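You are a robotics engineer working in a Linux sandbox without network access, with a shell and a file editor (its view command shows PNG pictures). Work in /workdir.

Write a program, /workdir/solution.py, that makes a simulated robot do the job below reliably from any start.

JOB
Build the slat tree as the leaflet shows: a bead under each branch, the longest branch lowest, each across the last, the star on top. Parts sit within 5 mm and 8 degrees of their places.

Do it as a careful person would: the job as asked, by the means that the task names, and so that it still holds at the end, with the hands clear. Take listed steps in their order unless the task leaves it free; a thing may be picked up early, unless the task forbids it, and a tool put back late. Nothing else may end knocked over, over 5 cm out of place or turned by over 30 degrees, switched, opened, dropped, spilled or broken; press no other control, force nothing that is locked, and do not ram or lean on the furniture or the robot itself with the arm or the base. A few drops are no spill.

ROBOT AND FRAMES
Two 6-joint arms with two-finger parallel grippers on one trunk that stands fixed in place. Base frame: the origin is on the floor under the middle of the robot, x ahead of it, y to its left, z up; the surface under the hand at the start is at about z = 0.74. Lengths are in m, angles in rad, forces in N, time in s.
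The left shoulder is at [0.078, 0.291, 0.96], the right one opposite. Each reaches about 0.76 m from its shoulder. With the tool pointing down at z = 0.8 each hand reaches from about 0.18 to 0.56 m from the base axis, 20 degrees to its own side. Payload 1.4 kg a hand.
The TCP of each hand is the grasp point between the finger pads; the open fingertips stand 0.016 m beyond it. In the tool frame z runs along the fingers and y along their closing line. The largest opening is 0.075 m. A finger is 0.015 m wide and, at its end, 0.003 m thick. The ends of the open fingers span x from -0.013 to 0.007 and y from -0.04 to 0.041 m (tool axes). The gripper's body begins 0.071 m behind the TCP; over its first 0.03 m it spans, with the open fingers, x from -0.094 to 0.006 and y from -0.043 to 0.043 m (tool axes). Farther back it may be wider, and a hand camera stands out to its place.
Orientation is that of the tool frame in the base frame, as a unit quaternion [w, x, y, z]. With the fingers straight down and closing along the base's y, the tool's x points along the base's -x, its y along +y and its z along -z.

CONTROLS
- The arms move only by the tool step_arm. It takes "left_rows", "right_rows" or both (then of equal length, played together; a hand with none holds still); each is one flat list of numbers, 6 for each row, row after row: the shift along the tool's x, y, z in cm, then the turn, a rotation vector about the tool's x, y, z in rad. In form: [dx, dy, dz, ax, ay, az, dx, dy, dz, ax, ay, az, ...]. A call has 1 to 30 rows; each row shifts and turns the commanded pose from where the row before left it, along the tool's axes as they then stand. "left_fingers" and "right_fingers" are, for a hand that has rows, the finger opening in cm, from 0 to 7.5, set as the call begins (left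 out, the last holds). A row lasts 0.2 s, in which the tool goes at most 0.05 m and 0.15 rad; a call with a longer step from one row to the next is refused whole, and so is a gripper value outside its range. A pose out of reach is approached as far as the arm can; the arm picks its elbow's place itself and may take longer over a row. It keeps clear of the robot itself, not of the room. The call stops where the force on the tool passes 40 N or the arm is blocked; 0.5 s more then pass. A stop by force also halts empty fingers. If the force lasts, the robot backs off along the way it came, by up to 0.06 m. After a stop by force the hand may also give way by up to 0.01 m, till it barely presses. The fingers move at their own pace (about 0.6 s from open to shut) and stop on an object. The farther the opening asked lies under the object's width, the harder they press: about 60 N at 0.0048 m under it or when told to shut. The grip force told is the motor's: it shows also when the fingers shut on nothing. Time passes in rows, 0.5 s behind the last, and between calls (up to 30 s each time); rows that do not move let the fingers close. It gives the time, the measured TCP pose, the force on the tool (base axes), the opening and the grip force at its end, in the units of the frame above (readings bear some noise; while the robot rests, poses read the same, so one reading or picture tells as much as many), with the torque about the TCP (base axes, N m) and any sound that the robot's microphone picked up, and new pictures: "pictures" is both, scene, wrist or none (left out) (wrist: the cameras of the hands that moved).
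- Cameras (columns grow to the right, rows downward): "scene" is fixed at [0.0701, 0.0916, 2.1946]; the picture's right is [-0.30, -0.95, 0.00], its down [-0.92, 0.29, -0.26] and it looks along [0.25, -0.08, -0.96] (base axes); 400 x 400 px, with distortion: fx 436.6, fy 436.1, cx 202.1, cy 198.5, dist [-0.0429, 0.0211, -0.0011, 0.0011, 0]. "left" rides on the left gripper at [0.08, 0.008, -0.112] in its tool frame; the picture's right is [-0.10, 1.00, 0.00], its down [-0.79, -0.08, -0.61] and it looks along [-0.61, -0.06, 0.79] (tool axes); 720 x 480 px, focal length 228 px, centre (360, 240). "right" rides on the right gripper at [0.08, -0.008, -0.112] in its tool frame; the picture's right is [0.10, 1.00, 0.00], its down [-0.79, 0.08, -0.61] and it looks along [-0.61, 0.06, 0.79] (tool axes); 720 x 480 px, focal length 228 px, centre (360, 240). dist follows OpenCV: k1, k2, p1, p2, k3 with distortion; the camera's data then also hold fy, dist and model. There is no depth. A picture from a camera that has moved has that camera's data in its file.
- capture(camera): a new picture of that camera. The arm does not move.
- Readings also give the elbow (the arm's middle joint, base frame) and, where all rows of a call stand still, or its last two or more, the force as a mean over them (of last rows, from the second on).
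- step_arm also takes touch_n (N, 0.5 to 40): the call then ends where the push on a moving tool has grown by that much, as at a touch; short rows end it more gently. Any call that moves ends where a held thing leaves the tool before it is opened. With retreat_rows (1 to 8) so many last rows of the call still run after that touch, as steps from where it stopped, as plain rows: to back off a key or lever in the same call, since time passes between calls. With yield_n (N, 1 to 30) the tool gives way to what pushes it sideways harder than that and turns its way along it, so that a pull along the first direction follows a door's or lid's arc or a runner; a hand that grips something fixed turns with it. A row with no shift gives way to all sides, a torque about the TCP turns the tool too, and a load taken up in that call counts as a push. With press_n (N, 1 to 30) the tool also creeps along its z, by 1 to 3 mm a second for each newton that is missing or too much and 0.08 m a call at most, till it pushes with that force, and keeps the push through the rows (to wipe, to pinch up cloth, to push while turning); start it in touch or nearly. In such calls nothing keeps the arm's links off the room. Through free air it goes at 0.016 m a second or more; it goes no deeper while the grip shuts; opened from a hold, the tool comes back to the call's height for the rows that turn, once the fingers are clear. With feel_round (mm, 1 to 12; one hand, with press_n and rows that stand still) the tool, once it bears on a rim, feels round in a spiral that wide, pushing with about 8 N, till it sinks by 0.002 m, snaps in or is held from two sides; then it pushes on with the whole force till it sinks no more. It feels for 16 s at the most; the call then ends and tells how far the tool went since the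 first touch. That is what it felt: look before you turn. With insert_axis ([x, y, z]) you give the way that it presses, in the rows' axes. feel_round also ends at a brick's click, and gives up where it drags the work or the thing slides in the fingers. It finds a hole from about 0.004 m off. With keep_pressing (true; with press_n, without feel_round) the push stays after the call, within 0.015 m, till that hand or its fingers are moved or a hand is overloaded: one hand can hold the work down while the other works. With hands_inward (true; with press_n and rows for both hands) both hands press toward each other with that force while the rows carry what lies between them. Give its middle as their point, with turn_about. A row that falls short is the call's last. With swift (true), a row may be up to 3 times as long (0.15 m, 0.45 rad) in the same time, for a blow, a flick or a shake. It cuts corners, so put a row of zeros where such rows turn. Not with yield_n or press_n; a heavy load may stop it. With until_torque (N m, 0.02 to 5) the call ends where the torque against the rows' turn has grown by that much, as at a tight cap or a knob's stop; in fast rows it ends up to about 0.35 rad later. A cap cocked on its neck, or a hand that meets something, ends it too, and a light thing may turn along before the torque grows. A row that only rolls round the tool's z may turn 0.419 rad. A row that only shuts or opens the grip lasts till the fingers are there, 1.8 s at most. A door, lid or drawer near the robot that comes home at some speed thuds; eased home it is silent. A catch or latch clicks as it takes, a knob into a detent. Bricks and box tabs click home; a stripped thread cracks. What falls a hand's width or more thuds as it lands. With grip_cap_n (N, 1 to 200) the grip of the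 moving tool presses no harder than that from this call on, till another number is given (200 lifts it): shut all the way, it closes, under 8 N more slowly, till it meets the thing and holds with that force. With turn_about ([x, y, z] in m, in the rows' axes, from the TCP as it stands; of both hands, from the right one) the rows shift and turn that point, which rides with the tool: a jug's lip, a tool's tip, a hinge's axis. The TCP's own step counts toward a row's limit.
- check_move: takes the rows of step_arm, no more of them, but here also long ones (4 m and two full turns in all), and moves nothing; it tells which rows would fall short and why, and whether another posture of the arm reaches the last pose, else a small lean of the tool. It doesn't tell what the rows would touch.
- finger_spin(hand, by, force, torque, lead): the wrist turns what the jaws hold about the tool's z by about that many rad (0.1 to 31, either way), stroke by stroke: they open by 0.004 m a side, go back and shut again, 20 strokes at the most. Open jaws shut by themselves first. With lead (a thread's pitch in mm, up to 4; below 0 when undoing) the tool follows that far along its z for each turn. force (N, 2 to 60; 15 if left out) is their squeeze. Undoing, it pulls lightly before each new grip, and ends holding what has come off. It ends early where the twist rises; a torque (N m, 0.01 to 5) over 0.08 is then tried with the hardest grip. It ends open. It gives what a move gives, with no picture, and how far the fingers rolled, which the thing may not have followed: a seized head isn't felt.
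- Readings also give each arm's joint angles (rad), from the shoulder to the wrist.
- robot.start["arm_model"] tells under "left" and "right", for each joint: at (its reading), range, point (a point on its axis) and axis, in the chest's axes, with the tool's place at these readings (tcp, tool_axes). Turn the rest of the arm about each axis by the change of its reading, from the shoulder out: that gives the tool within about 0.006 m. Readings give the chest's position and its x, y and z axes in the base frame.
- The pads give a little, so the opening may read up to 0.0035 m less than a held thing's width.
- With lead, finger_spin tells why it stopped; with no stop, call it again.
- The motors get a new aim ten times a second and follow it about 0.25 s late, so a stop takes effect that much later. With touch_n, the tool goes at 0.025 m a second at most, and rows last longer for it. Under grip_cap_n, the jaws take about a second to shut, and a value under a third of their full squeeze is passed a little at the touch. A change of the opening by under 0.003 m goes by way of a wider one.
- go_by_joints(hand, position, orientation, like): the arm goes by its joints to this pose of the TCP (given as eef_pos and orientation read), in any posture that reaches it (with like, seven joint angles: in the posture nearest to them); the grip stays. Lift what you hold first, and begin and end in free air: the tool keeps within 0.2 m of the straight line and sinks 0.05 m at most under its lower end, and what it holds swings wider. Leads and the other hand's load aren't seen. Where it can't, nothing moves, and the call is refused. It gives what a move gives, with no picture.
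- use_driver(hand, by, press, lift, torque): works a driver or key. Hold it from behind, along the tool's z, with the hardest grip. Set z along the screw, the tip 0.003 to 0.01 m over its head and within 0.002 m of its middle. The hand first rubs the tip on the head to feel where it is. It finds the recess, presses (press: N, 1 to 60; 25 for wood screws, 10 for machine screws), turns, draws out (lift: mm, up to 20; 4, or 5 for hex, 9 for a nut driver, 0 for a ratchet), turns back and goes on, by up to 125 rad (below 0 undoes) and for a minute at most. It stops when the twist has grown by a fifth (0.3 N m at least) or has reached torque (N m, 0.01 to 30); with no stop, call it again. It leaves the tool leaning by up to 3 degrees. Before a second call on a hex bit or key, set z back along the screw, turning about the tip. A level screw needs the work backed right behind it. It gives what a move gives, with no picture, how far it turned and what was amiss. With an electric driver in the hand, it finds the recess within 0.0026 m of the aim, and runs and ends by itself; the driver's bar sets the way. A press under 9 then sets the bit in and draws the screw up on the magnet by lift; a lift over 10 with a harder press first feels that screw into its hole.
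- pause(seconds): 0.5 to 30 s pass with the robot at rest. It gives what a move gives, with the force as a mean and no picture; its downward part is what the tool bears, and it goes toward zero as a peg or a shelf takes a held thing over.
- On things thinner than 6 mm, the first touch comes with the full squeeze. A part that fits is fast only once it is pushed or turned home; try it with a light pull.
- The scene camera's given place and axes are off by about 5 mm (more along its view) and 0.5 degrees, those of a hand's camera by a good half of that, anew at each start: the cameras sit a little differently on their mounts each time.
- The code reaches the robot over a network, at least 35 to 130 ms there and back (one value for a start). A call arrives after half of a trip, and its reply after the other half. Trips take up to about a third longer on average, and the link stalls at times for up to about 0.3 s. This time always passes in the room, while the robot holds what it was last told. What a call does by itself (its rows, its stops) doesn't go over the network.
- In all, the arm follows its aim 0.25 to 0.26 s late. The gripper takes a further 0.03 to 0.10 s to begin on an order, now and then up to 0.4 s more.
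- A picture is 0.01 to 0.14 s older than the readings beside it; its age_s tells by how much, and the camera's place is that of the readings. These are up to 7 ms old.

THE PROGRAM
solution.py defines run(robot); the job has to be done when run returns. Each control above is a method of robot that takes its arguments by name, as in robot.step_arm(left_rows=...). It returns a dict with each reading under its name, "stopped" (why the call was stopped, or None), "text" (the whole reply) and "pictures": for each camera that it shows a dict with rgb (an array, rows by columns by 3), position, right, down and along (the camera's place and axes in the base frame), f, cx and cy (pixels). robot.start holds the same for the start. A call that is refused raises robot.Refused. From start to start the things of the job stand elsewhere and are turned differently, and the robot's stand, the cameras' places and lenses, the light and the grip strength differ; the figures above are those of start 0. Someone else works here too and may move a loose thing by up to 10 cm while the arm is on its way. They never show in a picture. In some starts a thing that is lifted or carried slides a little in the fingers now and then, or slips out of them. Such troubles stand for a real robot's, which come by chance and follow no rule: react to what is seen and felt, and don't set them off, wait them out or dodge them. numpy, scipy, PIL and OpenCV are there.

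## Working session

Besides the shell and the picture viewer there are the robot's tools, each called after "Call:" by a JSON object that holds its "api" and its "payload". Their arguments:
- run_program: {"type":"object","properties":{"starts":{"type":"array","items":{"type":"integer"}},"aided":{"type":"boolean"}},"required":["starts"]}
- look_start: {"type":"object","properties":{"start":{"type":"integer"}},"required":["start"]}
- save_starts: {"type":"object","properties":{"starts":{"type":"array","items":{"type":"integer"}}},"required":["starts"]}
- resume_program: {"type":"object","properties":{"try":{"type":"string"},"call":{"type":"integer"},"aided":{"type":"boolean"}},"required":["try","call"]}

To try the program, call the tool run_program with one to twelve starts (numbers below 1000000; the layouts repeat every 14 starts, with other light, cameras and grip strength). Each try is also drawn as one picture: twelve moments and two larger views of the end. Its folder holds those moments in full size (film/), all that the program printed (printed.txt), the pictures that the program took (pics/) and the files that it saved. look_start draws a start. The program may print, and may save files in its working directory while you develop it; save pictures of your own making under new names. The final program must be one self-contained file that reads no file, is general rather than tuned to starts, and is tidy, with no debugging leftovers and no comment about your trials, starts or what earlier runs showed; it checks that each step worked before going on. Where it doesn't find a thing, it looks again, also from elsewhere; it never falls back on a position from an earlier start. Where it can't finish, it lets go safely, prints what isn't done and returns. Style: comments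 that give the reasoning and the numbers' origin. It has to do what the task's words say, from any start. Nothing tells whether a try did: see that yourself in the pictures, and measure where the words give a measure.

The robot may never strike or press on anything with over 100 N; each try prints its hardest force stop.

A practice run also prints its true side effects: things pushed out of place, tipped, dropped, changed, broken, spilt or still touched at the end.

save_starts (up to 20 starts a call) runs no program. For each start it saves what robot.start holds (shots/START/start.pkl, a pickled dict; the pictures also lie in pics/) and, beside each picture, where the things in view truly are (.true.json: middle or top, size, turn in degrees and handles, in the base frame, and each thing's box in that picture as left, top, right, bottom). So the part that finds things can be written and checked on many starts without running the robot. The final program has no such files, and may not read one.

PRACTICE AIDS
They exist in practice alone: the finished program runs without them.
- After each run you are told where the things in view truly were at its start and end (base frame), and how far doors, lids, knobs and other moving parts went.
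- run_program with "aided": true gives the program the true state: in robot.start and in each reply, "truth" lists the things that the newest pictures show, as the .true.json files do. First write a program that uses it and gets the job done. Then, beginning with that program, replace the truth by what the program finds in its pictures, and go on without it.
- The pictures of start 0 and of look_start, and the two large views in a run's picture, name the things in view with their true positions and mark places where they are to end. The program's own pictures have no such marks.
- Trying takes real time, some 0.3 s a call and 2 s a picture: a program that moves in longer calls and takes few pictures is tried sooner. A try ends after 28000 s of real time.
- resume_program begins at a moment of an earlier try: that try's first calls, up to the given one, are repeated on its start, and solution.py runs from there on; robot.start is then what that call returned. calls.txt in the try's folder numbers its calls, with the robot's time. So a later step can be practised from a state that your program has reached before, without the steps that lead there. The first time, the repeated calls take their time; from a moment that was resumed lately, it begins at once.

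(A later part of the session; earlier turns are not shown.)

```bash
cd /workdir; cat src/e_scene.py src/f_move.py
```

```text
# ---------------------------------------------------------------- the table

def wall(a, b, thickness, height):
    return Solid(*(box((x - thickness / 2, x + thickness / 2), (y - thickness / 2, y + thickness / 2), (0, height))
                   for x, y, _ in (a, b)))


def ring(corners):
    return list(zip(corners, np.roll(corners, -1, axis=0)))


def dotted(corners, count):
    return np.vstack([np.linspace(a, b, count, endpoint=False) for a, b in ring(corners)]).round(5)


def tray_corners(grow):
    return np.c_[np.add(TRAY_HALF, grow) * [[1, 1], [-1, 1], [-1, -1], [1, -1]], [TRAY_RIM - 0.004] * 4]


TRAY = Shape("tray", [wall(a, b, 0.008, TRAY_RIM) for a, b in ring(tray_corners(0))])
TRAY_EDGES = np.vstack([dotted(tray_corners(grow), 12) for grow in (-0.003, 0.003)])
# The leaflet's board is 0.42 m wide and 0.265 m high and leans back on an easel.
BOARD_CORNERS = np.array([[0, 0.21, 0], [0.153, 0.21, 0.265], [0.153, -0.21, 0.265], [0, -0.21, 0]])
BOARD = Shape("leaflet", [Solid(BOARD_CORNERS, BOARD_CORNERS * [0, 1, 0] + [0.193, 0, 0])])
CELL = 0.003  # of the plan views
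PLAN = np.dstack(np.meshgrid(np.arange(0.05, 1.05, CELL), np.arange(-0.8, 0.8, CELL)))


class EdgeMap:
    """Finds the grey fixtures: only where their edges truly are do all pictures have edges."""

    def __init__(self, views):
        self.edges = {}
        for view in views:
            light = np.log(cv2.GaussianBlur(view.maps[..., 0], (0, 0), 1.0) + 10)
            self.edges[view] = np.where(view.cover(view.robot(), 3), np.nan, ramp(np.hypot(*np.gradient(light)), 0.015, 0.08))

    def at(self, points):
        """The pictures' mean edge strength at a table of points; nearer views count more."""
        total, weights = 0, 3.0
        for view, edges in self.edges.items():
            values = cv2.remap(edges, np.float32(view.project(points)), None, cv2.INTER_LINEAR, borderValue=math.nan)
            weight = np.isfinite(values) / (((points - view.eye) ** 2).sum(2) + 0.05)
            total, weights = total + weight * np.nan_to_num(values), weights + weight
        return np.float32(total / weights)

    def near(self, T, points):
        """The best pose for points on a thing's edges, within 4 mm and a degree of T."""
        poses = [T @ pose(rot_z(turn * DEG / 2), [x / 1000, y / 1000, 0])
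                 for x, y, turn in product(range(-4, 5), range(-4, 5), range(-2, 3))]
        return poses[self.at(np.array([apply(P, points) for P in poses])).mean(1).argmax()]

    def find(self, points, yaws, count):
        """The best poses on the table for points on a thing's edges."""
        pad, (rows, columns) = 100, PLAN.shape[:2]
        levels = {z: np.pad(self.at(np.insert(PLAN, 2, TABLE_Z + z, axis=2)), pad) for z in set(points[:, 2])}
        best, best_yaw = np.zeros((rows, columns)), np.zeros((rows, columns))
        for yaw in yaws:
            cells = pad + np.round(points @ rot_z(yaw).T / CELL).astype(int)
            score = sum(levels[z][j:j + rows, i:i + columns] for (i, j, _), z in zip(cells, points[:, 2])) / len(points)
            best_yaw[score > best] = yaw
            best = np.maximum(best, score)
        found = []
        while len(found) < count and best.max() > 0.3:
            at = np.unravel_index(best.argmax(), best.shape)
            found.append(self.near(pose(rot_z(best_yaw[at]), [*PLAN[at], TABLE_Z]), points))
            best[np.linalg.norm(PLAN - PLAN[at], axis=2) < 0.26] = 0
        return found


def seek_tree(views, tree):
    """The stand's pose, within 12 cm and 20 degrees of the last, that puts the tree's parts on their colours."""
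    def scores(turn):
        move, total = stand @ pose(rot_z(turn)) @ inv(stand), 0
        for view, part in product(views, tree):
            dots = part.shape.dots
            points = apply(move @ part.T, 0.85 * dots[::1 + len(dots) // 40]) + shifts[:, None]
            colours = cv2.remap(view.maps, np.float32(view.project(points)), None, cv2.INTER_LINEAR)
            total = total + likeness(part.shape.kind, colours).mean(1)
        return total

    stand, turns = tree[0].T, np.arange(-20, 21, 10) * DEG
    shifts = box(np.arange(-0.12, 0.12, 0.003), np.arange(-0.12, 0.12, 0.003), [0])
    table = np.array([scores(turn) - 0.1 * abs(turn) for turn in turns])
    turn, shift = np.unravel_index(table.argmax(), table.shape)
    return shifted(stand @ pose(rot_z(turns[turn])), shifts[shift])


class Scene:
    """What is known of the things on the table."""

    def __init__(self):
        self.parts, self.trays, self.fixtures, self.area = [], [], [], None
        self.lost_at = []  # places where parts went out of sight

    @property
    def things(self):
        return self.parts + self.fixtures

    def all(self, shape):
        return [part for part in self.parts if part.shape is shape]

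    def missing(self):
        return [shape for shape in dict.fromkeys(KIT) if len(self.all(shape)) < KIT.count(shape)]

    def chart(self, views, arms):
        """Find the things and both arms' errors together, from views in many postures."""
        for reach in (10, 5, 3, 2):
            fingers = [trace_fingers(view, reach) for view in views[:6]]
            fit(fingers, arms + views)
        # At first, two views may show a thing 10 cm apart. So the things that can't be mixed
        # up come first, and the beads last, when the arms are nearly calibrated.
        self.gather(views, arms, fingers, [STAND, TRUNK, STAR], 0.15)
        self.gather(views, arms, fingers, [STAND, TRUNK, STAR] + BRANCHES, 0.06)
        for part in self.gather(views, arms, fingers, KIT, 0.02):
            self.admit(part, views)
        for reach in (3, 2):
            self.refine(views, arms, fingers, reach, 0.003)
        edges = EdgeMap(views)
        self.trays = edges.find(TRAY_EDGES, np.arange(-90, 90) * DEG, 2)
        self.refine(views, arms, fingers, 2, 0.0004)
        self.trays = [edges.near(T, TRAY_EDGES) for T in self.trays]
        self.fixtures = [Part(TRAY, T) for T in self.trays]
        self.fixtures += [Part(BOARD, T) for T in edges.find(dotted(BOARD_CORNERS, 6), np.arange(-60, 61) * DEG, 1)]
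        self.area = hull_of(np.vstack([apply(thing.T, thing.shape.corners)[:, :2] for thing in self.things]))
        self.fixtures.append(Part(CHEST, np.eye(4)))

    def gather(self, views, arms, fingers, shapes, gate):
        """Take sightings within a gate for one part, and fit the arms to that; gives the best borne out parts first."""
        spots = {}
        for score, new, view in sorted(((*seen, view) for view in views for seen in sightings(view, shapes)),
                                       key=lambda sighting: -sighting[0]):
            pixel = view.project(new.T[:3, 3])
            near = [p for p in spots if p.shape is new.shape and norm(p.xy - new.xy) < gate]
            part = min(near, key=lambda p: norm(p.xy - new.xy)) if near else self.lay(new).loosen(0.1, 0, 0.003)
            spots.setdefault(part, []).append((score, view, np.array([pixel, pixel])))
        for noise in (15, 6, 2.5, 1):
            marks = [(score, Marks(view, part, np.zeros((2, 3)), pixels, np.eye(2), noise))
                     for part, seen in spots.items() for score, view, pixels in seen]
            fit(fingers + [m for _, m in marks], arms + views + list(spots))
        return sorted(spots, key=lambda part: -sum((score - 0.5) * m.hits().sum() for score, m in marks if m.thing is part))

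    def best_turn(self, part, views):
        """Fit a loose part, stand and star from several turns; gives how well its outline and its hole agree."""
        results, T = [], part.T
        for turn in np.arange(0, part.shape.period - 0.01, 22.5 * DEG) if part.shape in (STAND, STAR) else [0]:
            part.expect(pose(rot_z(turn) @ T[:3, :3], T[:3, 3])).loosen(0.005, 0.3, 0.003)
            marks = match(views, [part], self.things, [part], (4, 3, 2, 2))
            hole = [m for m in marks if m.kind == "dark"]
            results.append((agreement(marks, part)[0], agreement(hole, part)[0], part.T))
        score, hole, T = max(results, key=lambda result: result[0] + result[1])
        part.expect(T)
        return score, hole

    def admit(self, part, views):
        """Add a part if the kit lacks it and the views bear it out."""
        if part.shape in self.missing() and all(norm(p.T[:3, 3] - part.T[:3, 3]) > 0.02 for p in self.parts):
            score, hole = self.best_turn(part, views)
            if score > 0.5 and (hole > 0.5 or part.shape is not BEAD):  # a ball is no bead
                self.parts.append(part)

    def notice(self, view, tree):
        """Forget loose parts that are plainly gone from a view, and add missing ones that it shows."""
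        for part in [p for p in self.parts if p not in tree and not p.parent and norm(p.T[:3, 3] - view.eye) < 0.4]:
            score, size = agreement(trace(view, part, self.things, 3), part)
            if score < 0.08 and size > 15:
                LOG('GONE', part.shape.name, part.xy, score, size)
                self.parts.remove(part)
        for score, part in sorted(sightings(view, self.missing(), self.parts, True), key=lambda sighting: -sighting[0]):
            if self.on_table(part.xy, -0.15):
                self.admit(self.lay(part), [view])
                LOG('sighted', part.shape.name, score, part in self.parts, part.T[:3, 3] * 1e3, yaw_of(part.T) / DEG, part.T[2, :3])

    def refine(self, views, arms, fingers, reach, rise):
        marks = [m for view in views for part in self.parts for m in trace(view, part, self.things, reach)]
        fit(fingers + marks, arms + views + [self.lay(part).loosen(0.02, 0.3, rise) for part in self.parts], 4)

    def on_table(self, xy, margin=0.02):
        """Between the things that lay there at first, there surely is table."""
        return cv2.pointPolygonTest(self.area, tuple(map(float, xy)), True) > margin

    def floor(self, xy, shape):
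        """The height of what a part of this shape lies on at this place."""
        for stand in self.all(STAND):
            if shape is not STAND and norm(xy - stand.xy) < STAND_RADIUS:
                return stand.T[2, 3] + STAND_HEIGHT / 2
        if not self.trays:
            return TABLE_Z + TRAY_FLOOR / 2
        on_tray = any((abs(apply(inv(tray), np.r_[xy, 0])[:2]) < TRAY_HALF).all() for tray in self.trays)
        return TABLE_Z + TRAY_FLOOR * on_tray

    def lay(self, part):
        """Put a part's pose level on the floor, in the way of lying that is nearest to it."""
        R = part.T[:3, :3]
        rest = min(range(len(part.shape.rests)), key=lambda k: norm(R[2] - part.shape.rests[k][0][2]))
        yaw = yaw_of(R @ part.shape.rests[rest][0].T)
        return part.expect(lying(part.shape, rest, yaw, part.xy, self.floor(part.xy, part.shape)))


# ---------------------------------------------------------------- moving

FRICTION_LAG = np.array([1.5, 4.5, 3, 10, 9, 9]) / 1000  # rad by which each joint trails its aim
ROW_SHIFT, ROW_TURN = 0.04, 0.12  # four fifths of what a row may go
SHUT, OPEN = 0.0, 0.075
BEARING = 7.5  # N upward; on the way down, friction alone reads as up to 6 N
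# Hand poses (x, y, z, yaw toward the middle, lean) that show the whole table and turn every
# joint widely. They stay over the tallest loose part and short of the leaflet.
SURVEY = ((0.30, 0.17, 0.98, 0, 0), (0.37, 0.25, 0.99, 0, 10), (0.29, 0.42, 0.97, 0, 0),
          (0.47, 0.45, 1.00, 20, 20), (0.48, 0.30, 0.97, 70, 5), (0.45, 0.14, 1.00, 80, 40),
          (0.50, 0.15, 1.00, 0, 40), (0.45, 0.14, 0.88, 35, 30), (0.50, 0.33, 0.90, 0, 20),
          (0.36, 0.42, 0.91, -70, 15), (0.26, 0.28, 0.95, 80, 0))


class Room:
    """The obstacles about an arm."""

    def __init__(self, things, pieces=()):
        pieces = [piece for thing in things for piece in thing.pieces()] + list(pieces)
        self.solids = [(solid, inv(T), apply(T, solid.dots)) for solid, T in pieces]
        self.low = np.array([dots.min(0) for _, _, dots in self.solids])
        self.high = np.array([dots.max(0) for _, _, dots in self.solids])

    def clearance(self, pieces, enough=0.02, stop=0.0):
        """The pieces' least distance from the obstacles, as far as it lies between stop and enough."""
        least = enough
        for solid, T in pieces:
            dots = apply(T, solid.dots)
            gaps = np.maximum(self.low - dots.max(0), dots.min(0) - self.high).max(1)
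            for k in np.flatnonzero(gaps < least):
                other, back, its_dots = self.solids[k]
                least = min(least, other.clearance(apply(back, dots)), solid.clearance(apply(inv(T), its_dots)))
                if least < stop:
                    return least
        return least

    def clear(self, pieces, margin):
        return self.clearance(pieces, margin, margin) >= margin


def lowest(pieces):
    return min((solid.corners @ T[2, :3]).min() + T[2, 3] for solid, T in pieces)


def apart(a, b):
    """About how far the hand goes between two postures: each joint's turn times its usual lever."""
    return norm((b - a) * [0.55, 0.45, 0.4, 0.25, 0.2, 0.12])


def joint_line(a, b):
    """Postures from a (left out) to b, the hand going about 12 mm from one to the next."""
    return list(np.linspace(a, b, 2 + int(apart(a, b) / 0.012))[1:])


def route(arm, goal, room, berth):
    """The corners of a way to a posture that gives everything a berth (less near its ends), or None.

    From both ends, straight legs are tried toward random postures till they meet.
    """
    def free(q):
        margin = min(berth, *(gap + 0.12 * apart(q, end) for end, gap in ends))
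        pieces, tool = arm.pieces(q), arm.frames(q)[-1]
        return (lowest(pieces) > TABLE_Z + TRAY_FLOOR + margin and apart(arm.solve(tool)[0], q) < 1e-3
                and tool[0, 3] > 0.1 and arm.body_room(q) > tightest and room.clear(pieces, margin))

    def grow(ways, to):
        way = min(ways, key=lambda way: apart(way[-1], to) + 0.05 * len(way))
        line = joint_line(way[-1], to)
        steps = list(takewhile(free, line))
        if len(steps) < len(line):
            steps = steps[:-2]
        ways.append(way + steps[-1:])
        return ways[-1]

    start, random = arm.now.q, np.random.default_rng(0)
    ends = [(q, min(room.clearance(arm.pieces(q), stop=-1), lowest(arm.pieces(q)) - TABLE_Z - TRAY_FLOOR) - 0.003)
            for q in (start, goal)]
    tightest = min(0, arm.body_room(start), arm.body_room(goal)) - 0.002
    sides = [[start]], [[goal]]
    for n, spread in enumerate(np.linspace(0, 1, 200) ** 0.5 if room.clear(arm.pieces(goal), 0) else ()):
        via = start + (goal - start) * random.uniform() + 0.7 * spread * (random.normal(size=6) - [0, 1, 0, 0, 0, 0])
        here = grow(sides[n % 2], via.clip(arm.limits[:, 0] + 0.02, arm.limits[:, 1] - 0.02))
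        there = grow(sides[1 - n % 2], here[-1])
        if apart(here[-1], there[-1]) < 1e-6:
            rest, corners = (here + there[-2::-1])[::-1 if n % 2 else 1], []
            while len(rest) > 1:  # leave out needless corners
                rest = rest[next(k for k in range(len(rest) - 1, 0, -1)
                                 if k == 1 or all(map(free, joint_line(rest[0], rest[k])))):]
                corners.append(rest[0])
            return corners
    return None


class Rig:
    """Moves both arms by their true, calibrated poses, and takes their pictures."""

    def __init__(self, robot):
        self.robot, self.scene = robot, Scene()
        self.arms = [Arm(name, robot.start) for name in ("left", "right")]

    def other(self, arm):
        return self.arms[arm is self.arms[0]]

    def read(self, reply):
        for arm in self.arms:
            arm.now = Posture(arm, reply)
            arm.now.lag = arm.solve(arm.aim)[0] - arm.now.q

    def play(self, ways, fingers=None, **options):
        """One call through these postures for each arm. Each joint is aimed ahead by its friction."""
        aims = {arm: arm.aim for arm in ways}
        for arm, way in ways.items():
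            rows, last = [], arm.now.q
            for q in way:
                arm.heading, last = np.clip(arm.heading + (q - last) / (FRICTION_LAG / 2 + 0.001), -1, 1), q
                aim = shifted(arm.frames(q + FRICTION_LAG * arm.heading)[-1], arm.trim)
                step, aims[arm] = inv(aims[arm]) @ aim, aim
                arm.trim *= math.exp(-norm(step[:3, 3]) / 0.25)  # 0.25 m away, it says little
                rows += np.r_[100 * step[:3, 3], rotvec(step[:3, :3])].tolist()
            options[arm.name + "_rows"] = rows or [0.0] * (6 if fingers is None else 24)
            if fingers is not None:
                options[arm.name + "_fingers"] = 100 * min(fingers, OPEN)
        reply = self.robot.step_arm(**options)
        for arm in ways:
            arm.aim = aims[arm]
        self.read(reply)
        LOG('HEARD', reply.get('heard')) if reply.get('heard') else 0
        if reply["stopped"] or any(norm(arm.aim - arm.now.read) > 0.12 or norm((arm.aim - arm.now.read)[:3, 3]) > 0.025
                                   for arm in ways):
            for arm in ways:
                self.hold_still(arm)
            raise arm.mishap(arm.true_frames(last)[-1], reply["stopped"] or "fell short of its way")
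        return reply

    def hold_still(self, arm):
        """At the start or after a stop, only a move to a stated pose tells what is commanded: the one where the tool is."""
        arm.aim = arm.now.read
        x, y, z, w = Rotation.from_matrix(arm.aim[:3, :3]).as_quat()
        self.read(self.robot.go_by_joints(hand=arm.name, position=arm.aim[:3, 3].tolist(),
                                          orientation=[w, x, y, z], like=np.insert(arm.now.q, 2, 0).tolist()))

    def grip(self, arm, opening):
        self.play({arm: []}, opening)

    def release(self, arm, opening):
        """Open the fingers, anew if a stop halts them."""
        arm.held = None
        for _ in range(3):
            with suppress(Mishap):
                self.grip(arm, opening)
                break

    def follow(self, ways, pace=1.0, fingers=None):
        """Go along finely spaced postures, starting and ending gently."""
        courses = {}
        for arm, way in ways.items():
            way = np.array([arm.now.q, *way])
            tools = [arm.frames(q)[-1] for q in way]
            rows = [max(norm(B[:3, 3] - A[:3, 3]) / ROW_SHIFT, norm(B[:3, :3] - A[:3, :3]) / 2 ** 0.5 / ROW_TURN) + 1e-9
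                    for A, B in zip(tools, tools[1:])]
            courses[arm] = way, np.r_[0, np.cumsum(rows)] / pace
        longest = max(rows[-1] for _, rows in courses.values())
        calls = math.ceil(longest / 26)
        count = math.ceil(longest / calls) + min(4, math.ceil(2 * longest))
        speeds = np.minimum(np.minimum(np.arange(count) + 1, np.arange(count)[::-1] + 0.5), 4)
        for call in range(calls):
            shares = (call + np.cumsum(speeds) / speeds.sum()) / calls
            self.play({arm: np.array([np.interp(shares * rows[-1], rows, joint) for joint in way.T]).T
                       for arm, (way, rows) in courses.items()}, fingers)

    def glide(self, arm, *tools, pace=0.25):
        """Move the tool along straight lines through these poses."""
        way = [arm.motors_for(T) for A, B in zip((arm.tool, *tools), tools) for T in between(A, B, 0.005)]
        if way[-1][1] < 0:
            raise arm.mishap(tools[-1], "can't reach a pose")
        self.follow({arm: [q for q, leeway in way if leeway >= 0]}, pace)

    def correct(self, arm, miss):
        """Learn from a miss in free air: half of it is a steady offset, the rest is chance."""
        arm.trim = np.clip(arm.trim - miss / 2, -0.009, 0.009)

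    def settle(self, arm, tool):
        """Take up what friction and sag leave, till the pads are within 1.7 mm of their place and bear on nothing."""
        for left in range(4, -1, -1):
            miss, bears = apply(arm.tool, PAD) - apply(tool, PAD), arm.now.force[2] > BEARING
            LOG('settle', miss * 1e3, arm.now.force)
            if not bears and norm(miss) < (0.0017 if left else 0.004):
                return
            if bears:
                tool = raised(tool, 0.0015)
            else:
                self.correct(arm, miss)
            self.glide(arm, tool)
        raise arm.mishap(tool, "is held up")

    def room(self, *left_out, more=()):
        left_out = [*left_out, *(arm.held for arm in self.arms)]
        return Room([thing for thing in self.scene.things if thing not in left_out], more)

    def travel(self, arm, tool, fingers=math.nan, may_ask=True):
        """Go to a pose through free air, round whatever is in the way; the other arm may be asked to leave."""
        if fingers < arm.now.opening - 0.001:  # the way is gone with the narrower opening
            self.grip(arm, fingers)
        for berth, pace, ask in ((0.025, 1, False), (0.012, 0.4, False), (0.012, 0.4, may_ask)):
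            if ask:
                self.rest(self.other(arm), may_ask=False)
            corners = route(arm, arm.motors_for(tool)[0], self.room(more=self.other(arm).pieces()), berth)
            if corners:
                break
        else:
            raise arm.mishap(tool, "has no free way")
        for q in corners:
            self.follow({arm: joint_line(arm.now.q, q)}, pace * (0.7 if arm.held else 1.0))
        if fingers > arm.now.opening + 0.001:
            self.grip(arm, fingers)

    def rest(self, arm, may_ask=True):
        self.travel(arm, pose(hand_axes(0, 15 * DEG), [0.3, 0.42 * arm.side, 0.98]), may_ask=may_ask)

    def arrive(self, arm, way, fingers=math.nan):
        """Travel to the first of these poses; if the other arm is near any of them, it goes to its rest first."""
        room = Room([], self.other(arm).pieces())
        if not all(room.clear(arm.pieces(arm.motors_for(T)[0]), 0.04) for T in way):
            self.rest(self.other(arm))
        self.travel(arm, way[0], fingers)

    def look(self, *arms):
        """A view from each of these hands, at rest."""
        reply = self.play({arm: [] for arm in arms}, pictures="wrist")
        views = [View(arm, reply["pictures"][arm.name], self.other(arm)) for arm in arms]
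        for view in views:
            if view.arm.held:
                view.arm.held.parent = view
        return views

    def viewpoints(self, arm, points, hiders, room, distance, slope):
        """Free hand poses that show the points, nearest to that distance and downward slope first."""
        target, options = points.mean(0), []
        for yaw, farther, steeper, up in product(np.arange(-180, 180, 20) * DEG, (0, 0.05, 0.12, 0.2),
                                                 np.array([0, -12, 15]) * DEG, np.array([15, 32, 48]) * DEG):
            # "up" is the target's angle from the fingers' direction; the fingertips are at 30 degrees.
            R = hand_axes(yaw, math.pi / 2 - slope - steeper - up)
            eye = target - (distance + farther) * (rot_z(yaw) @ rot_y(slope + steeper))[:, 0]
            tool = pose(R, eye - R @ arm.mount[:3, 3])
            q, spare = arm.motors_for(tool)
            if spare > 0.08:
                options.append((8 * farther + 2 * abs(steeper) + 0.3 * norm(q - arm.now.q), q, tool, eye))
        for _, q, tool, eye in sorted(options, key=lambda option: option[0]):
            hand = hand_pieces(tool, OPEN)
            if (lowest(hand) > TABLE_Z + 0.03 and unhidden(eye, points, hiders + hand_pieces(tool, OPEN, False)).mean() > 0.8
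                    and room.clear(arm.pieces(q) + hand, 0.03)):
                yield tool

    def survey(self):
        views = [View(arm, self.robot.start["pictures"][arm.name], self.other(arm)) for arm in self.arms]
        for arm in self.arms:
            self.hold_still(arm)
        for n, (x, y, z, yaw, lean) in enumerate(SURVEY):
            goals = {arm: pose(hand_axes(-arm.side * yaw * DEG, lean * DEG), [x, arm.side * y, z]) for arm in self.arms}
            # Open and nearly shut fingers hide different parts of the table.
            self.follow({arm: joint_line(arm.now.q, arm.motors_for(T)[0]) for arm, T in goals.items()},
                        fingers=OPEN if n % 3 == 1 else 0.01)
            views += self.look(*self.arms)
        self.scene.chart(views, self.arms)
```

```bash
cd /workdir; cat src/g_plan.py
```

```text
# ---------------------------------------------------------------- planning

PAD = np.array([-0.002, 0, 0.008])  # the middle of the pads' last 15 mm, in tool axes
FLOOR_GAP = 0.002  # under the fingertips at a grip
LIFT = 0.016  # straight up from the table: clears a tray's rim
ARRIVAL, HOVER = 0.02, 0.007  # between a part and the tip or hole, when it arrives and when it is lined up
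RELEASE, RETREAT = 0.012, 0.045  # how far the fingers open, and then draw back, at the tree
MAX_DROP = 0.072  # a part may slide down the trunk's last bit: from under a hand's width it lands softly
LEANS = np.array([-40, -28, -15, 0, 15, 28, 36, 42, 47, 52, 58, 64]) * DEG


def pinches(shape, T):
    """Where two fingers can hold a part: middle, closing line (its own axes) and width."""
    x, y, z = np.eye(3)
    if shape is BEAD:
        level = math.atan2(T[2, 0], -T[2, 1])
        turns = np.arange(0, 180, 15) * DEG if abs(T[2, 2]) > 0.97 else [level]
        return [(0 * z, rot_z(turn) @ x, BEAD_WIDTH) for turn in turns]
    if shape is STAR:  # on its faces, or on its two side points
        return [(0.004 * z, y, STAR_WIDTH), (0.011 * z, x, 0.055)]
    if shape is TRUNK:
        return [(along * z, line, TRUNK_WIDTH) for along in np.linspace(-0.04, 0.04, 5) for line in (x, y)]
    # Held 28 mm from its hole, a branch keeps the trunk clear of the gripper's body.
    end = shape.length / 2 - BRANCH_POINT - 0.006
    return [(side * along * x, y, BRANCH_WIDTH) for along in {min(end, 0.028), min(end, 0.05), end} for side in (-1, 1)]


def symmetries(shape):
    """The turns that leave a part looking the same."""
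    flips = [np.eye(3)] if shape is STAR else [np.eye(3), rot_x(math.pi)]
    return [pose(rot_z(turn) @ flip) for flip in flips for turn in np.arange(0, 6.28, shape.period or 15 * DEG)]


def raised(T, by):
    return shifted(T, by * UP)


def backed(tool, by):
    return shifted(tool, -by * tool[:3, 2])


def lean_of(tool):
    return math.atan2(-tool[2, 0], -tool[2, 2])


def strain(arm, *tools):
    """A cost that grows as these poses near the arm's limits (infinite beyond them) or poses that have failed."""
    cost = 0
    for tool in tools:
        room = arm.motors_for(tool)[1]
        if room < 0.025:
            return math.inf
        failures = sum(norm((tool - T) * [0.1, 0.1, 0.1, 1]) < 0.025 for T in arm.failed)  # 25 mm or 10 degrees
        cost = max(cost, 0.08 / room + 0.3 * failures)
    return cost


class Grip:
    """A way for an arm to hold a part; local is the part's pose in tool axes."""

    def __init__(self, arm, shape, local, width, cost=0.0):
        self.arm, self.shape, self.local, self.width, self.cost = arm, shape, local, width, cost

    def tool(self, T):
        return T @ inv(self.local)

    def rise(self, T):
        """How much higher the fingers have to be to clear what the part lies on; infinite if the camera is too low."""
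        tool, floor = self.tool(T), apply(T, self.shape.corners)[:, 2].min()
        rise = max(0, floor + FLOOR_GAP - lowest(finger_pieces(tool, self.width + 0.01)))
        return rise if lowest(body_pieces(tool)) + rise > TABLE_Z + TRAY_FLOOR + 0.004 else math.inf

    def squeeze(self, opening):
        """A cost for fingers that pass the part closely."""
        return 40 * max(0, self.width + 0.02 - opening)

    def approach(self, T):
        """The tool's poses on its way to the part, the grip last."""
        tool = raised(self.tool(T), min(self.rise(T), 0.004))
        return [backed(raised(tool, LIFT), 0.04 if self.shape is STAR else 0.025), raised(tool, LIFT), tool]

    def opening(self, T, room):
        """The widest opening with which the hand gets at the part past its neighbours, or None."""
        way = self.approach(T)
        if (strain(self.arm, *way) < math.inf and room.clear(self.arm.links(way[-1]), 0.015)
                and room.clear(finger_pieces(way[-1], self.width), 0.0015)  # or they would pinch a tray's rim too
                and all(room.clear(body_pieces(tool), 0.006) for tool in way[::-1])):
            for spare in (0.022, 0.015, 0.009):
                opening = min(self.width + spare, OPEN)
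                if all(room.clear(finger_pieces(tool, opening), margin)
                       for tool, margin in zip(way[::-1], (spare / 6, spare / 6, 0.006))):
                    return opening
        return None


def grips(arms, shape, T):
    """All grips on a part at this pose that are in reach and keep the hand off the floor."""
    found = []
    for (middle, line, width), sign in product(pinches(shape, T), (-1, 1)):
        across = sign * T[:3, :3] @ line
        if abs(across[2]) > 0.5:
            continue
        level = rot_z(math.atan2(-across[0], across[1])) @ rot_x(math.asin(across[2]))
        for lean in LEANS:
            R = level @ hand_axes(0, lean)
            tool = pose(R, apply(T, middle) - R @ PAD)
            costs = {arm: strain(arm, tool) for arm in arms}
            rise = Grip(None, shape, inv(tool) @ T, width).rise(T) if min(costs.values()) < math.inf else math.inf
            if rise < 0.008:  # half of the pads' length
                found += [Grip(arm, shape, inv(raised(tool, rise)) @ T, width, cost + 10 * norm(middle) + 10 * width)
                          for arm, cost in costs.items() if cost < math.inf]
    return found


class Seat:
    """A part's place in the tree: its poses there, and how far it slides along the trunk to get there."""

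    def __init__(self, base, shape, height, slide, turns):
        self.base, self.shape, self.slide = base, shape, slide
        self.locals = [pose(rot_z(turn), height * UP) @ S for turn in turns for S in symmetries(shape)]
        self.known = {}

    def pose(self, local, above=0.0):
        return self.base.T @ raised(local, above)

    def fill(self, part, local):
        """Let a part ride on the seat's base. Trunk and holes have about 0.6 mm of play, which allows some 2 degrees."""
        play = [0.02, 0.02, 0.02, 0.002, 0.002, 0.001] if self.shape is TRUNK else [0.015, 0.015, 0.03, 4e-4, 4e-4, 7e-4]
        part.parent = self.base
        return part.expect(pose(rot_z(yaw_of(local)), local[:3, 3]), play)

    def recall(self, method, grip, local, *more):
        """Many grips end in the same hand pose; each of these is worked out only once."""
        key = method, grip.arm, *grip.tool(local).round(3).flat
            self.known[key] = method(grip, local, *more)

    def strain(self, grip, local):
        """The cost of reaching the seat with this grip; infinite where it can't."""
        high, low = (grip.tool(self.pose(local, above)) for above in (self.slide + ARRIVAL, 0))
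        between_fingers = self.shape.kind == "branch" and grip.local[2, 3] < PAD[2]
        if between_fingers or low[2, 2] > 0.3 or lean_of(low) < 0:
            return math.inf
        return strain(grip.arm, high, low, backed(low, RETREAT))

    def drop(self, grip, local, room):
        """How far above the seat the hand has to let go; infinite where that is too far."""
        reached = math.inf
        for above in np.linspace(self.slide + HOVER, 0, 2 + int(self.slide / 0.008)):
            tool = grip.tool(self.pose(local, above))
            fingers = finger_pieces(tool, grip.width + RELEASE)
            rest = body_pieces(tool) + hand_pieces(backed(tool, RETREAT), grip.width + RELEASE) + grip.arm.links(tool)
            if not (room.clear(fingers, 0.0005) and room.clear(rest, 0.004) and lowest(rest) > TABLE_Z + 0.01):
                break
            reached = above
        allowed = 0 if self.shape in (TRUNK, STAR) else min(max(self.slide - 0.025, 0), MAX_DROP)
        return reached if reached <= allowed else math.inf


Plan = namedtuple("Plan", "cost part grip goal")


def cheapest(plans):
    return min(filter(None, plans), key=lambda plan: plan.cost, default=None)


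def first(plans):
    return next(filter(None, plans), None)


def plan_mount(rig, part, T, seat, held=None):
    """The best way to take the part from pose T into the tree, or None; the goal is its pose on the seat's base."""
    room = rig.room(part)
    options = []
    for grip, local in product([held] if held else grips(rig.arms, part.shape, T), seat.locals):
        cost = seat.recall(seat.strain, grip, local)
        if cost < (2.0 if held else 1.0):  # leaves some degrees for lining up
            options.append((grip.cost + cost + abs(lean_of(grip.tool(seat.pose(local))) - 45 * DEG), grip, local))
    openings, best = {held: OPEN}, Plan(math.inf, part, None, None)
    for cost, grip, local in sorted(options, key=lambda option: option[0]):
        if cost > best.cost - 0.2:
            break
        if openings.get(grip, True):
            cost += 3 * seat.recall(seat.drop, grip, local, room)
            if cost < best.cost and grip not in openings:
                openings[grip] = grip.opening(T, room)
            if openings.get(grip):
                best = cheapest([best, Plan(cost + grip.squeeze(openings[grip]), part, grip, local)])
    return best if best.grip else None


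def open_grips(arms, shape, T, room):
    """The grips that get past the neighbours, each with its cost, about the cheapest first."""
    for grip in sorted(grips(arms, shape, T), key=lambda grip: grip.cost):
        opening = grip.opening(T, room)
        if opening:
            yield grip, grip.cost + grip.squeeze(opening)


def free_poses(rig, part):
    """Random poses in which the part can be put down well clear of the other things, each with either side up."""
    scene, shape, random = rig.scene, part.shape, np.random.default_rng(0)
    stand = scene.all(STAND)[0]
    rooms = rig.room(part), rig.room(part, stand)
    flips = [S for S in symmetries(shape) if S[0, 0] > 0.999]
    for n in range(1500):
        # On the stand's rim a bead lies high enough for a flat grip, which takes it all down the trunk.
        high = shape is BEAD and n % 2
        xy = stand.xy + 0.044 * rot_z(random.uniform(0, 6.28))[:2, 0] if high else random.uniform((0.25, -0.5), (0.62, 0.5))
        T = lying(shape, n % 2 if shape is STAR else 0, random.uniform(0, 6.28), xy, scene.floor(xy, shape))
        if scene.on_table(xy) and rooms[high].clear(shape.pieces(T), 0.015):
            yield [T @ S for S in flips]


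def plan_shift(rig, part, T, seat, held=None):
    """The best way to put the part down at a goal from which either hand can mount it (if there is a seat), or None."""
    def put_downs():
        for goals in free_poses(rig, part) if takes else ():
            options = [Plan(cost + strain(grip.arm, grip.tool(goal)) + norm(goal[:2, 3] - T[:2, 3]), part, grip, goal)
                       for (grip, cost), goal in product(takes, goals) if grip.tool(goal)[2, 2] < 0]
            for plan in sorted(options, key=lambda plan: plan.cost)[:3]:
                opening = plan.grip.rise(plan.goal) < 0.004 and plan.grip.opening(plan.goal, room)
                if opening:
                    yield plan._replace(cost=plan.cost + plan.grip.squeeze(opening))
                    break

    room = rig.room(part)
    takes = [(held, 0)] if held else list(islice(open_grips(rig.arms, part.shape, T, room), 24))
    if not seat:
        return first(put_downs())
    pairs = ((plan, plan_mount(rig, part, plan.goal, seat)) for plan in islice(put_downs(), 80))
    return cheapest(islice((plan._replace(cost=plan.cost + onward.cost) for plan, onward in pairs if onward), 6))


def tips(arms, shape, T, point, sink):
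    """Poses, as grips, that set a corner of the shut fingertips at a point, or into a hole there; the best first."""
    found = []
    for yaw, lean, roll in product(np.arange(0, 360, 15) * DEG, np.arange(25, 61, 7) * DEG, np.arange(0, 360, 20) * DEG):
        R = hand_axes(yaw, lean) @ rot_z(roll)
        corner, *sides = FINGER_LINE[[3, 1, 4] if R[2, 0] < 0 else [4, 3, 5]] * [1, 0, 1] @ R.T
        slope = min((side - corner)[2] / norm(side - corner) for side in sides)
        if slope > 0.33:
            # In a hole the corner sinks by about 7 mm times this sine; 2.5 mm more press with some 4 N.
            tool = pose(R, point - corner - sink * (0.007 * slope + 0.0025) * UP)
            found += [Grip(arm, shape, inv(tool) @ T, 0, strain(arm, tool, raised(tool, ARRIVAL)) - 3 * slope) for arm in arms]
    return sorted((tip for tip in found if tip.cost < math.inf), key=lambda tip: tip.cost)


def tip_passes(tip, T, goal, room):
    """Whether the shut hand can come down at T, go straight to the goal and rise."""
    for P in [T, goal, raised(T, ARRIVAL), raised(goal, ARRIVAL)] + between(T, goal, 0.01):
        tool = tip.tool(P)
        if not (strain(tip.arm, tool) < math.inf and lowest(body_pieces(tool)) > TABLE_Z + 0.012
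                and room.clear(finger_pieces(tool, SHUT), 0.002)
                and room.clear(body_pieces(tool) + tip.arm.links(tool), 0.006)):
            return False
    return True


def drag_way(rig, shape, T, room, longest):
    """The poses on the best free way over the table to a place where the part can be gripped."""
    gap = np.clip(room.clearance(shape.pieces(T)) - 0.002, 0, 0.005)
    queue, tried, best = [(0, [(0, 0)])], set(), []
    while queue and queue[0][0] < longest:
        length, cells = heapq.heappop(queue)
        if cells[-1] not in tried:
            tried.add(cells[-1])
            way = [shifted(T, rot_z(yaw_of(T)) @ [*cell, 0] * 0.012) for cell in cells]
            if length and not (rig.scene.on_table(way[-1][:2, 3], 0) and room.clear(shape.pieces(way[-1]), gap)):
                continue
            for _, cost in islice(open_grips(rig.arms, shape, way[-1], room), 3 * (length > 0.02)):
                if length + 0.1 * max(0, cost - 1.1) < longest:  # an easy grip is worth some centimetres more
                    longest, best = length + 0.1 * max(0, cost - 1.1), way
            for step in product((-1, 0, 1), repeat=2):
                heapq.heappush(queue, (length + 0.012 * norm(step), cells + [tuple(np.add(cells[-1], step))]))
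    return best


def plan_drag(rig, part):
    """For a part that no hand can grip: the first straight pull, by its hole, toward a better place, or None."""
    shape, T, room = part.shape, part.T, rig.room(part)
    hole = T[:3, 3] + shape.height / 2 * UP
    hooks = tips(rig.arms, shape, T, hole, True) if shape.rims and abs(T[2, 2]) > 0.9 else []
    hooks = [hook for hook in hooks if tip_passes(hook, T, T, room)]
    way = drag_way(rig, shape, T, room, 0.6)[:11] if hooks else []
    gap = min((room.clearance(shape.pieces(P), 0.005) for P in way[1:]), default=0) - 0.002
    for goal in way[:0:-1]:
        if all(room.clear(shape.pieces(P), gap) for P in between(T, goal, 0.012)):
            for hook in hooks:
                if tip_passes(hook, T, goal, room):
                    return Plan(hook.cost, part, hook, goal)
    return None


def plan_turn(rig, part):
    """For a long part that can't be dragged either: a push at one end that swings it to a better place, or None."""
    shape, T, room = part.shape, part.T, rig.room(part)
    half = T[:3, 2] * TRUNK_LENGTH / 2 if shape is TRUNK else T[:3, 0] * shape.length / 2
    gap, itself = np.clip(room.clearance(shape.pieces(T)) - 0.002, 0, 0.005), Room([part])
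    for angle, end in product(np.array([35, -35, 25, -25, 15, -15]) * DEG, (half, -half) if half.any() else ()):
        # Pushed three quarters of the way out, a slat turns about a point halfway out on its other side.
        spot, pivot = T[:3, 3] + 0.75 * end, T[:3, 3] - 0.5 * end
        swings = [pose(rot_z(share * angle), pivot) @ pose(p=-pivot) for share in np.linspace(0.2, 1, 5)]
        if all(room.clear(shape.pieces(S @ T), gap) for S in swings) and drag_way(rig, shape, swings[-1] @ T, room, 0.1):
            ahead = np.sign(angle) * np.cross(UP, end) / norm(end)
            for behind in (0.014, 0.02, 0.026):  # a leaning finger meets the top edge some 10 mm before its tip would
                goal = shifted(T, apply(swings[-1], spot) - spot + (behind - 0.01) * ahead)
                for tip in tips(rig.arms, shape, T, spot - (shape.width / 2 + behind) * ahead - 0.002 * UP, False):
                    if itself.clear(hand_pieces(tip.tool(T), SHUT), 0.002) and tip_passes(tip, T, goal, room):
                        return Plan(tip.cost, part, tip, goal)
    return None
```

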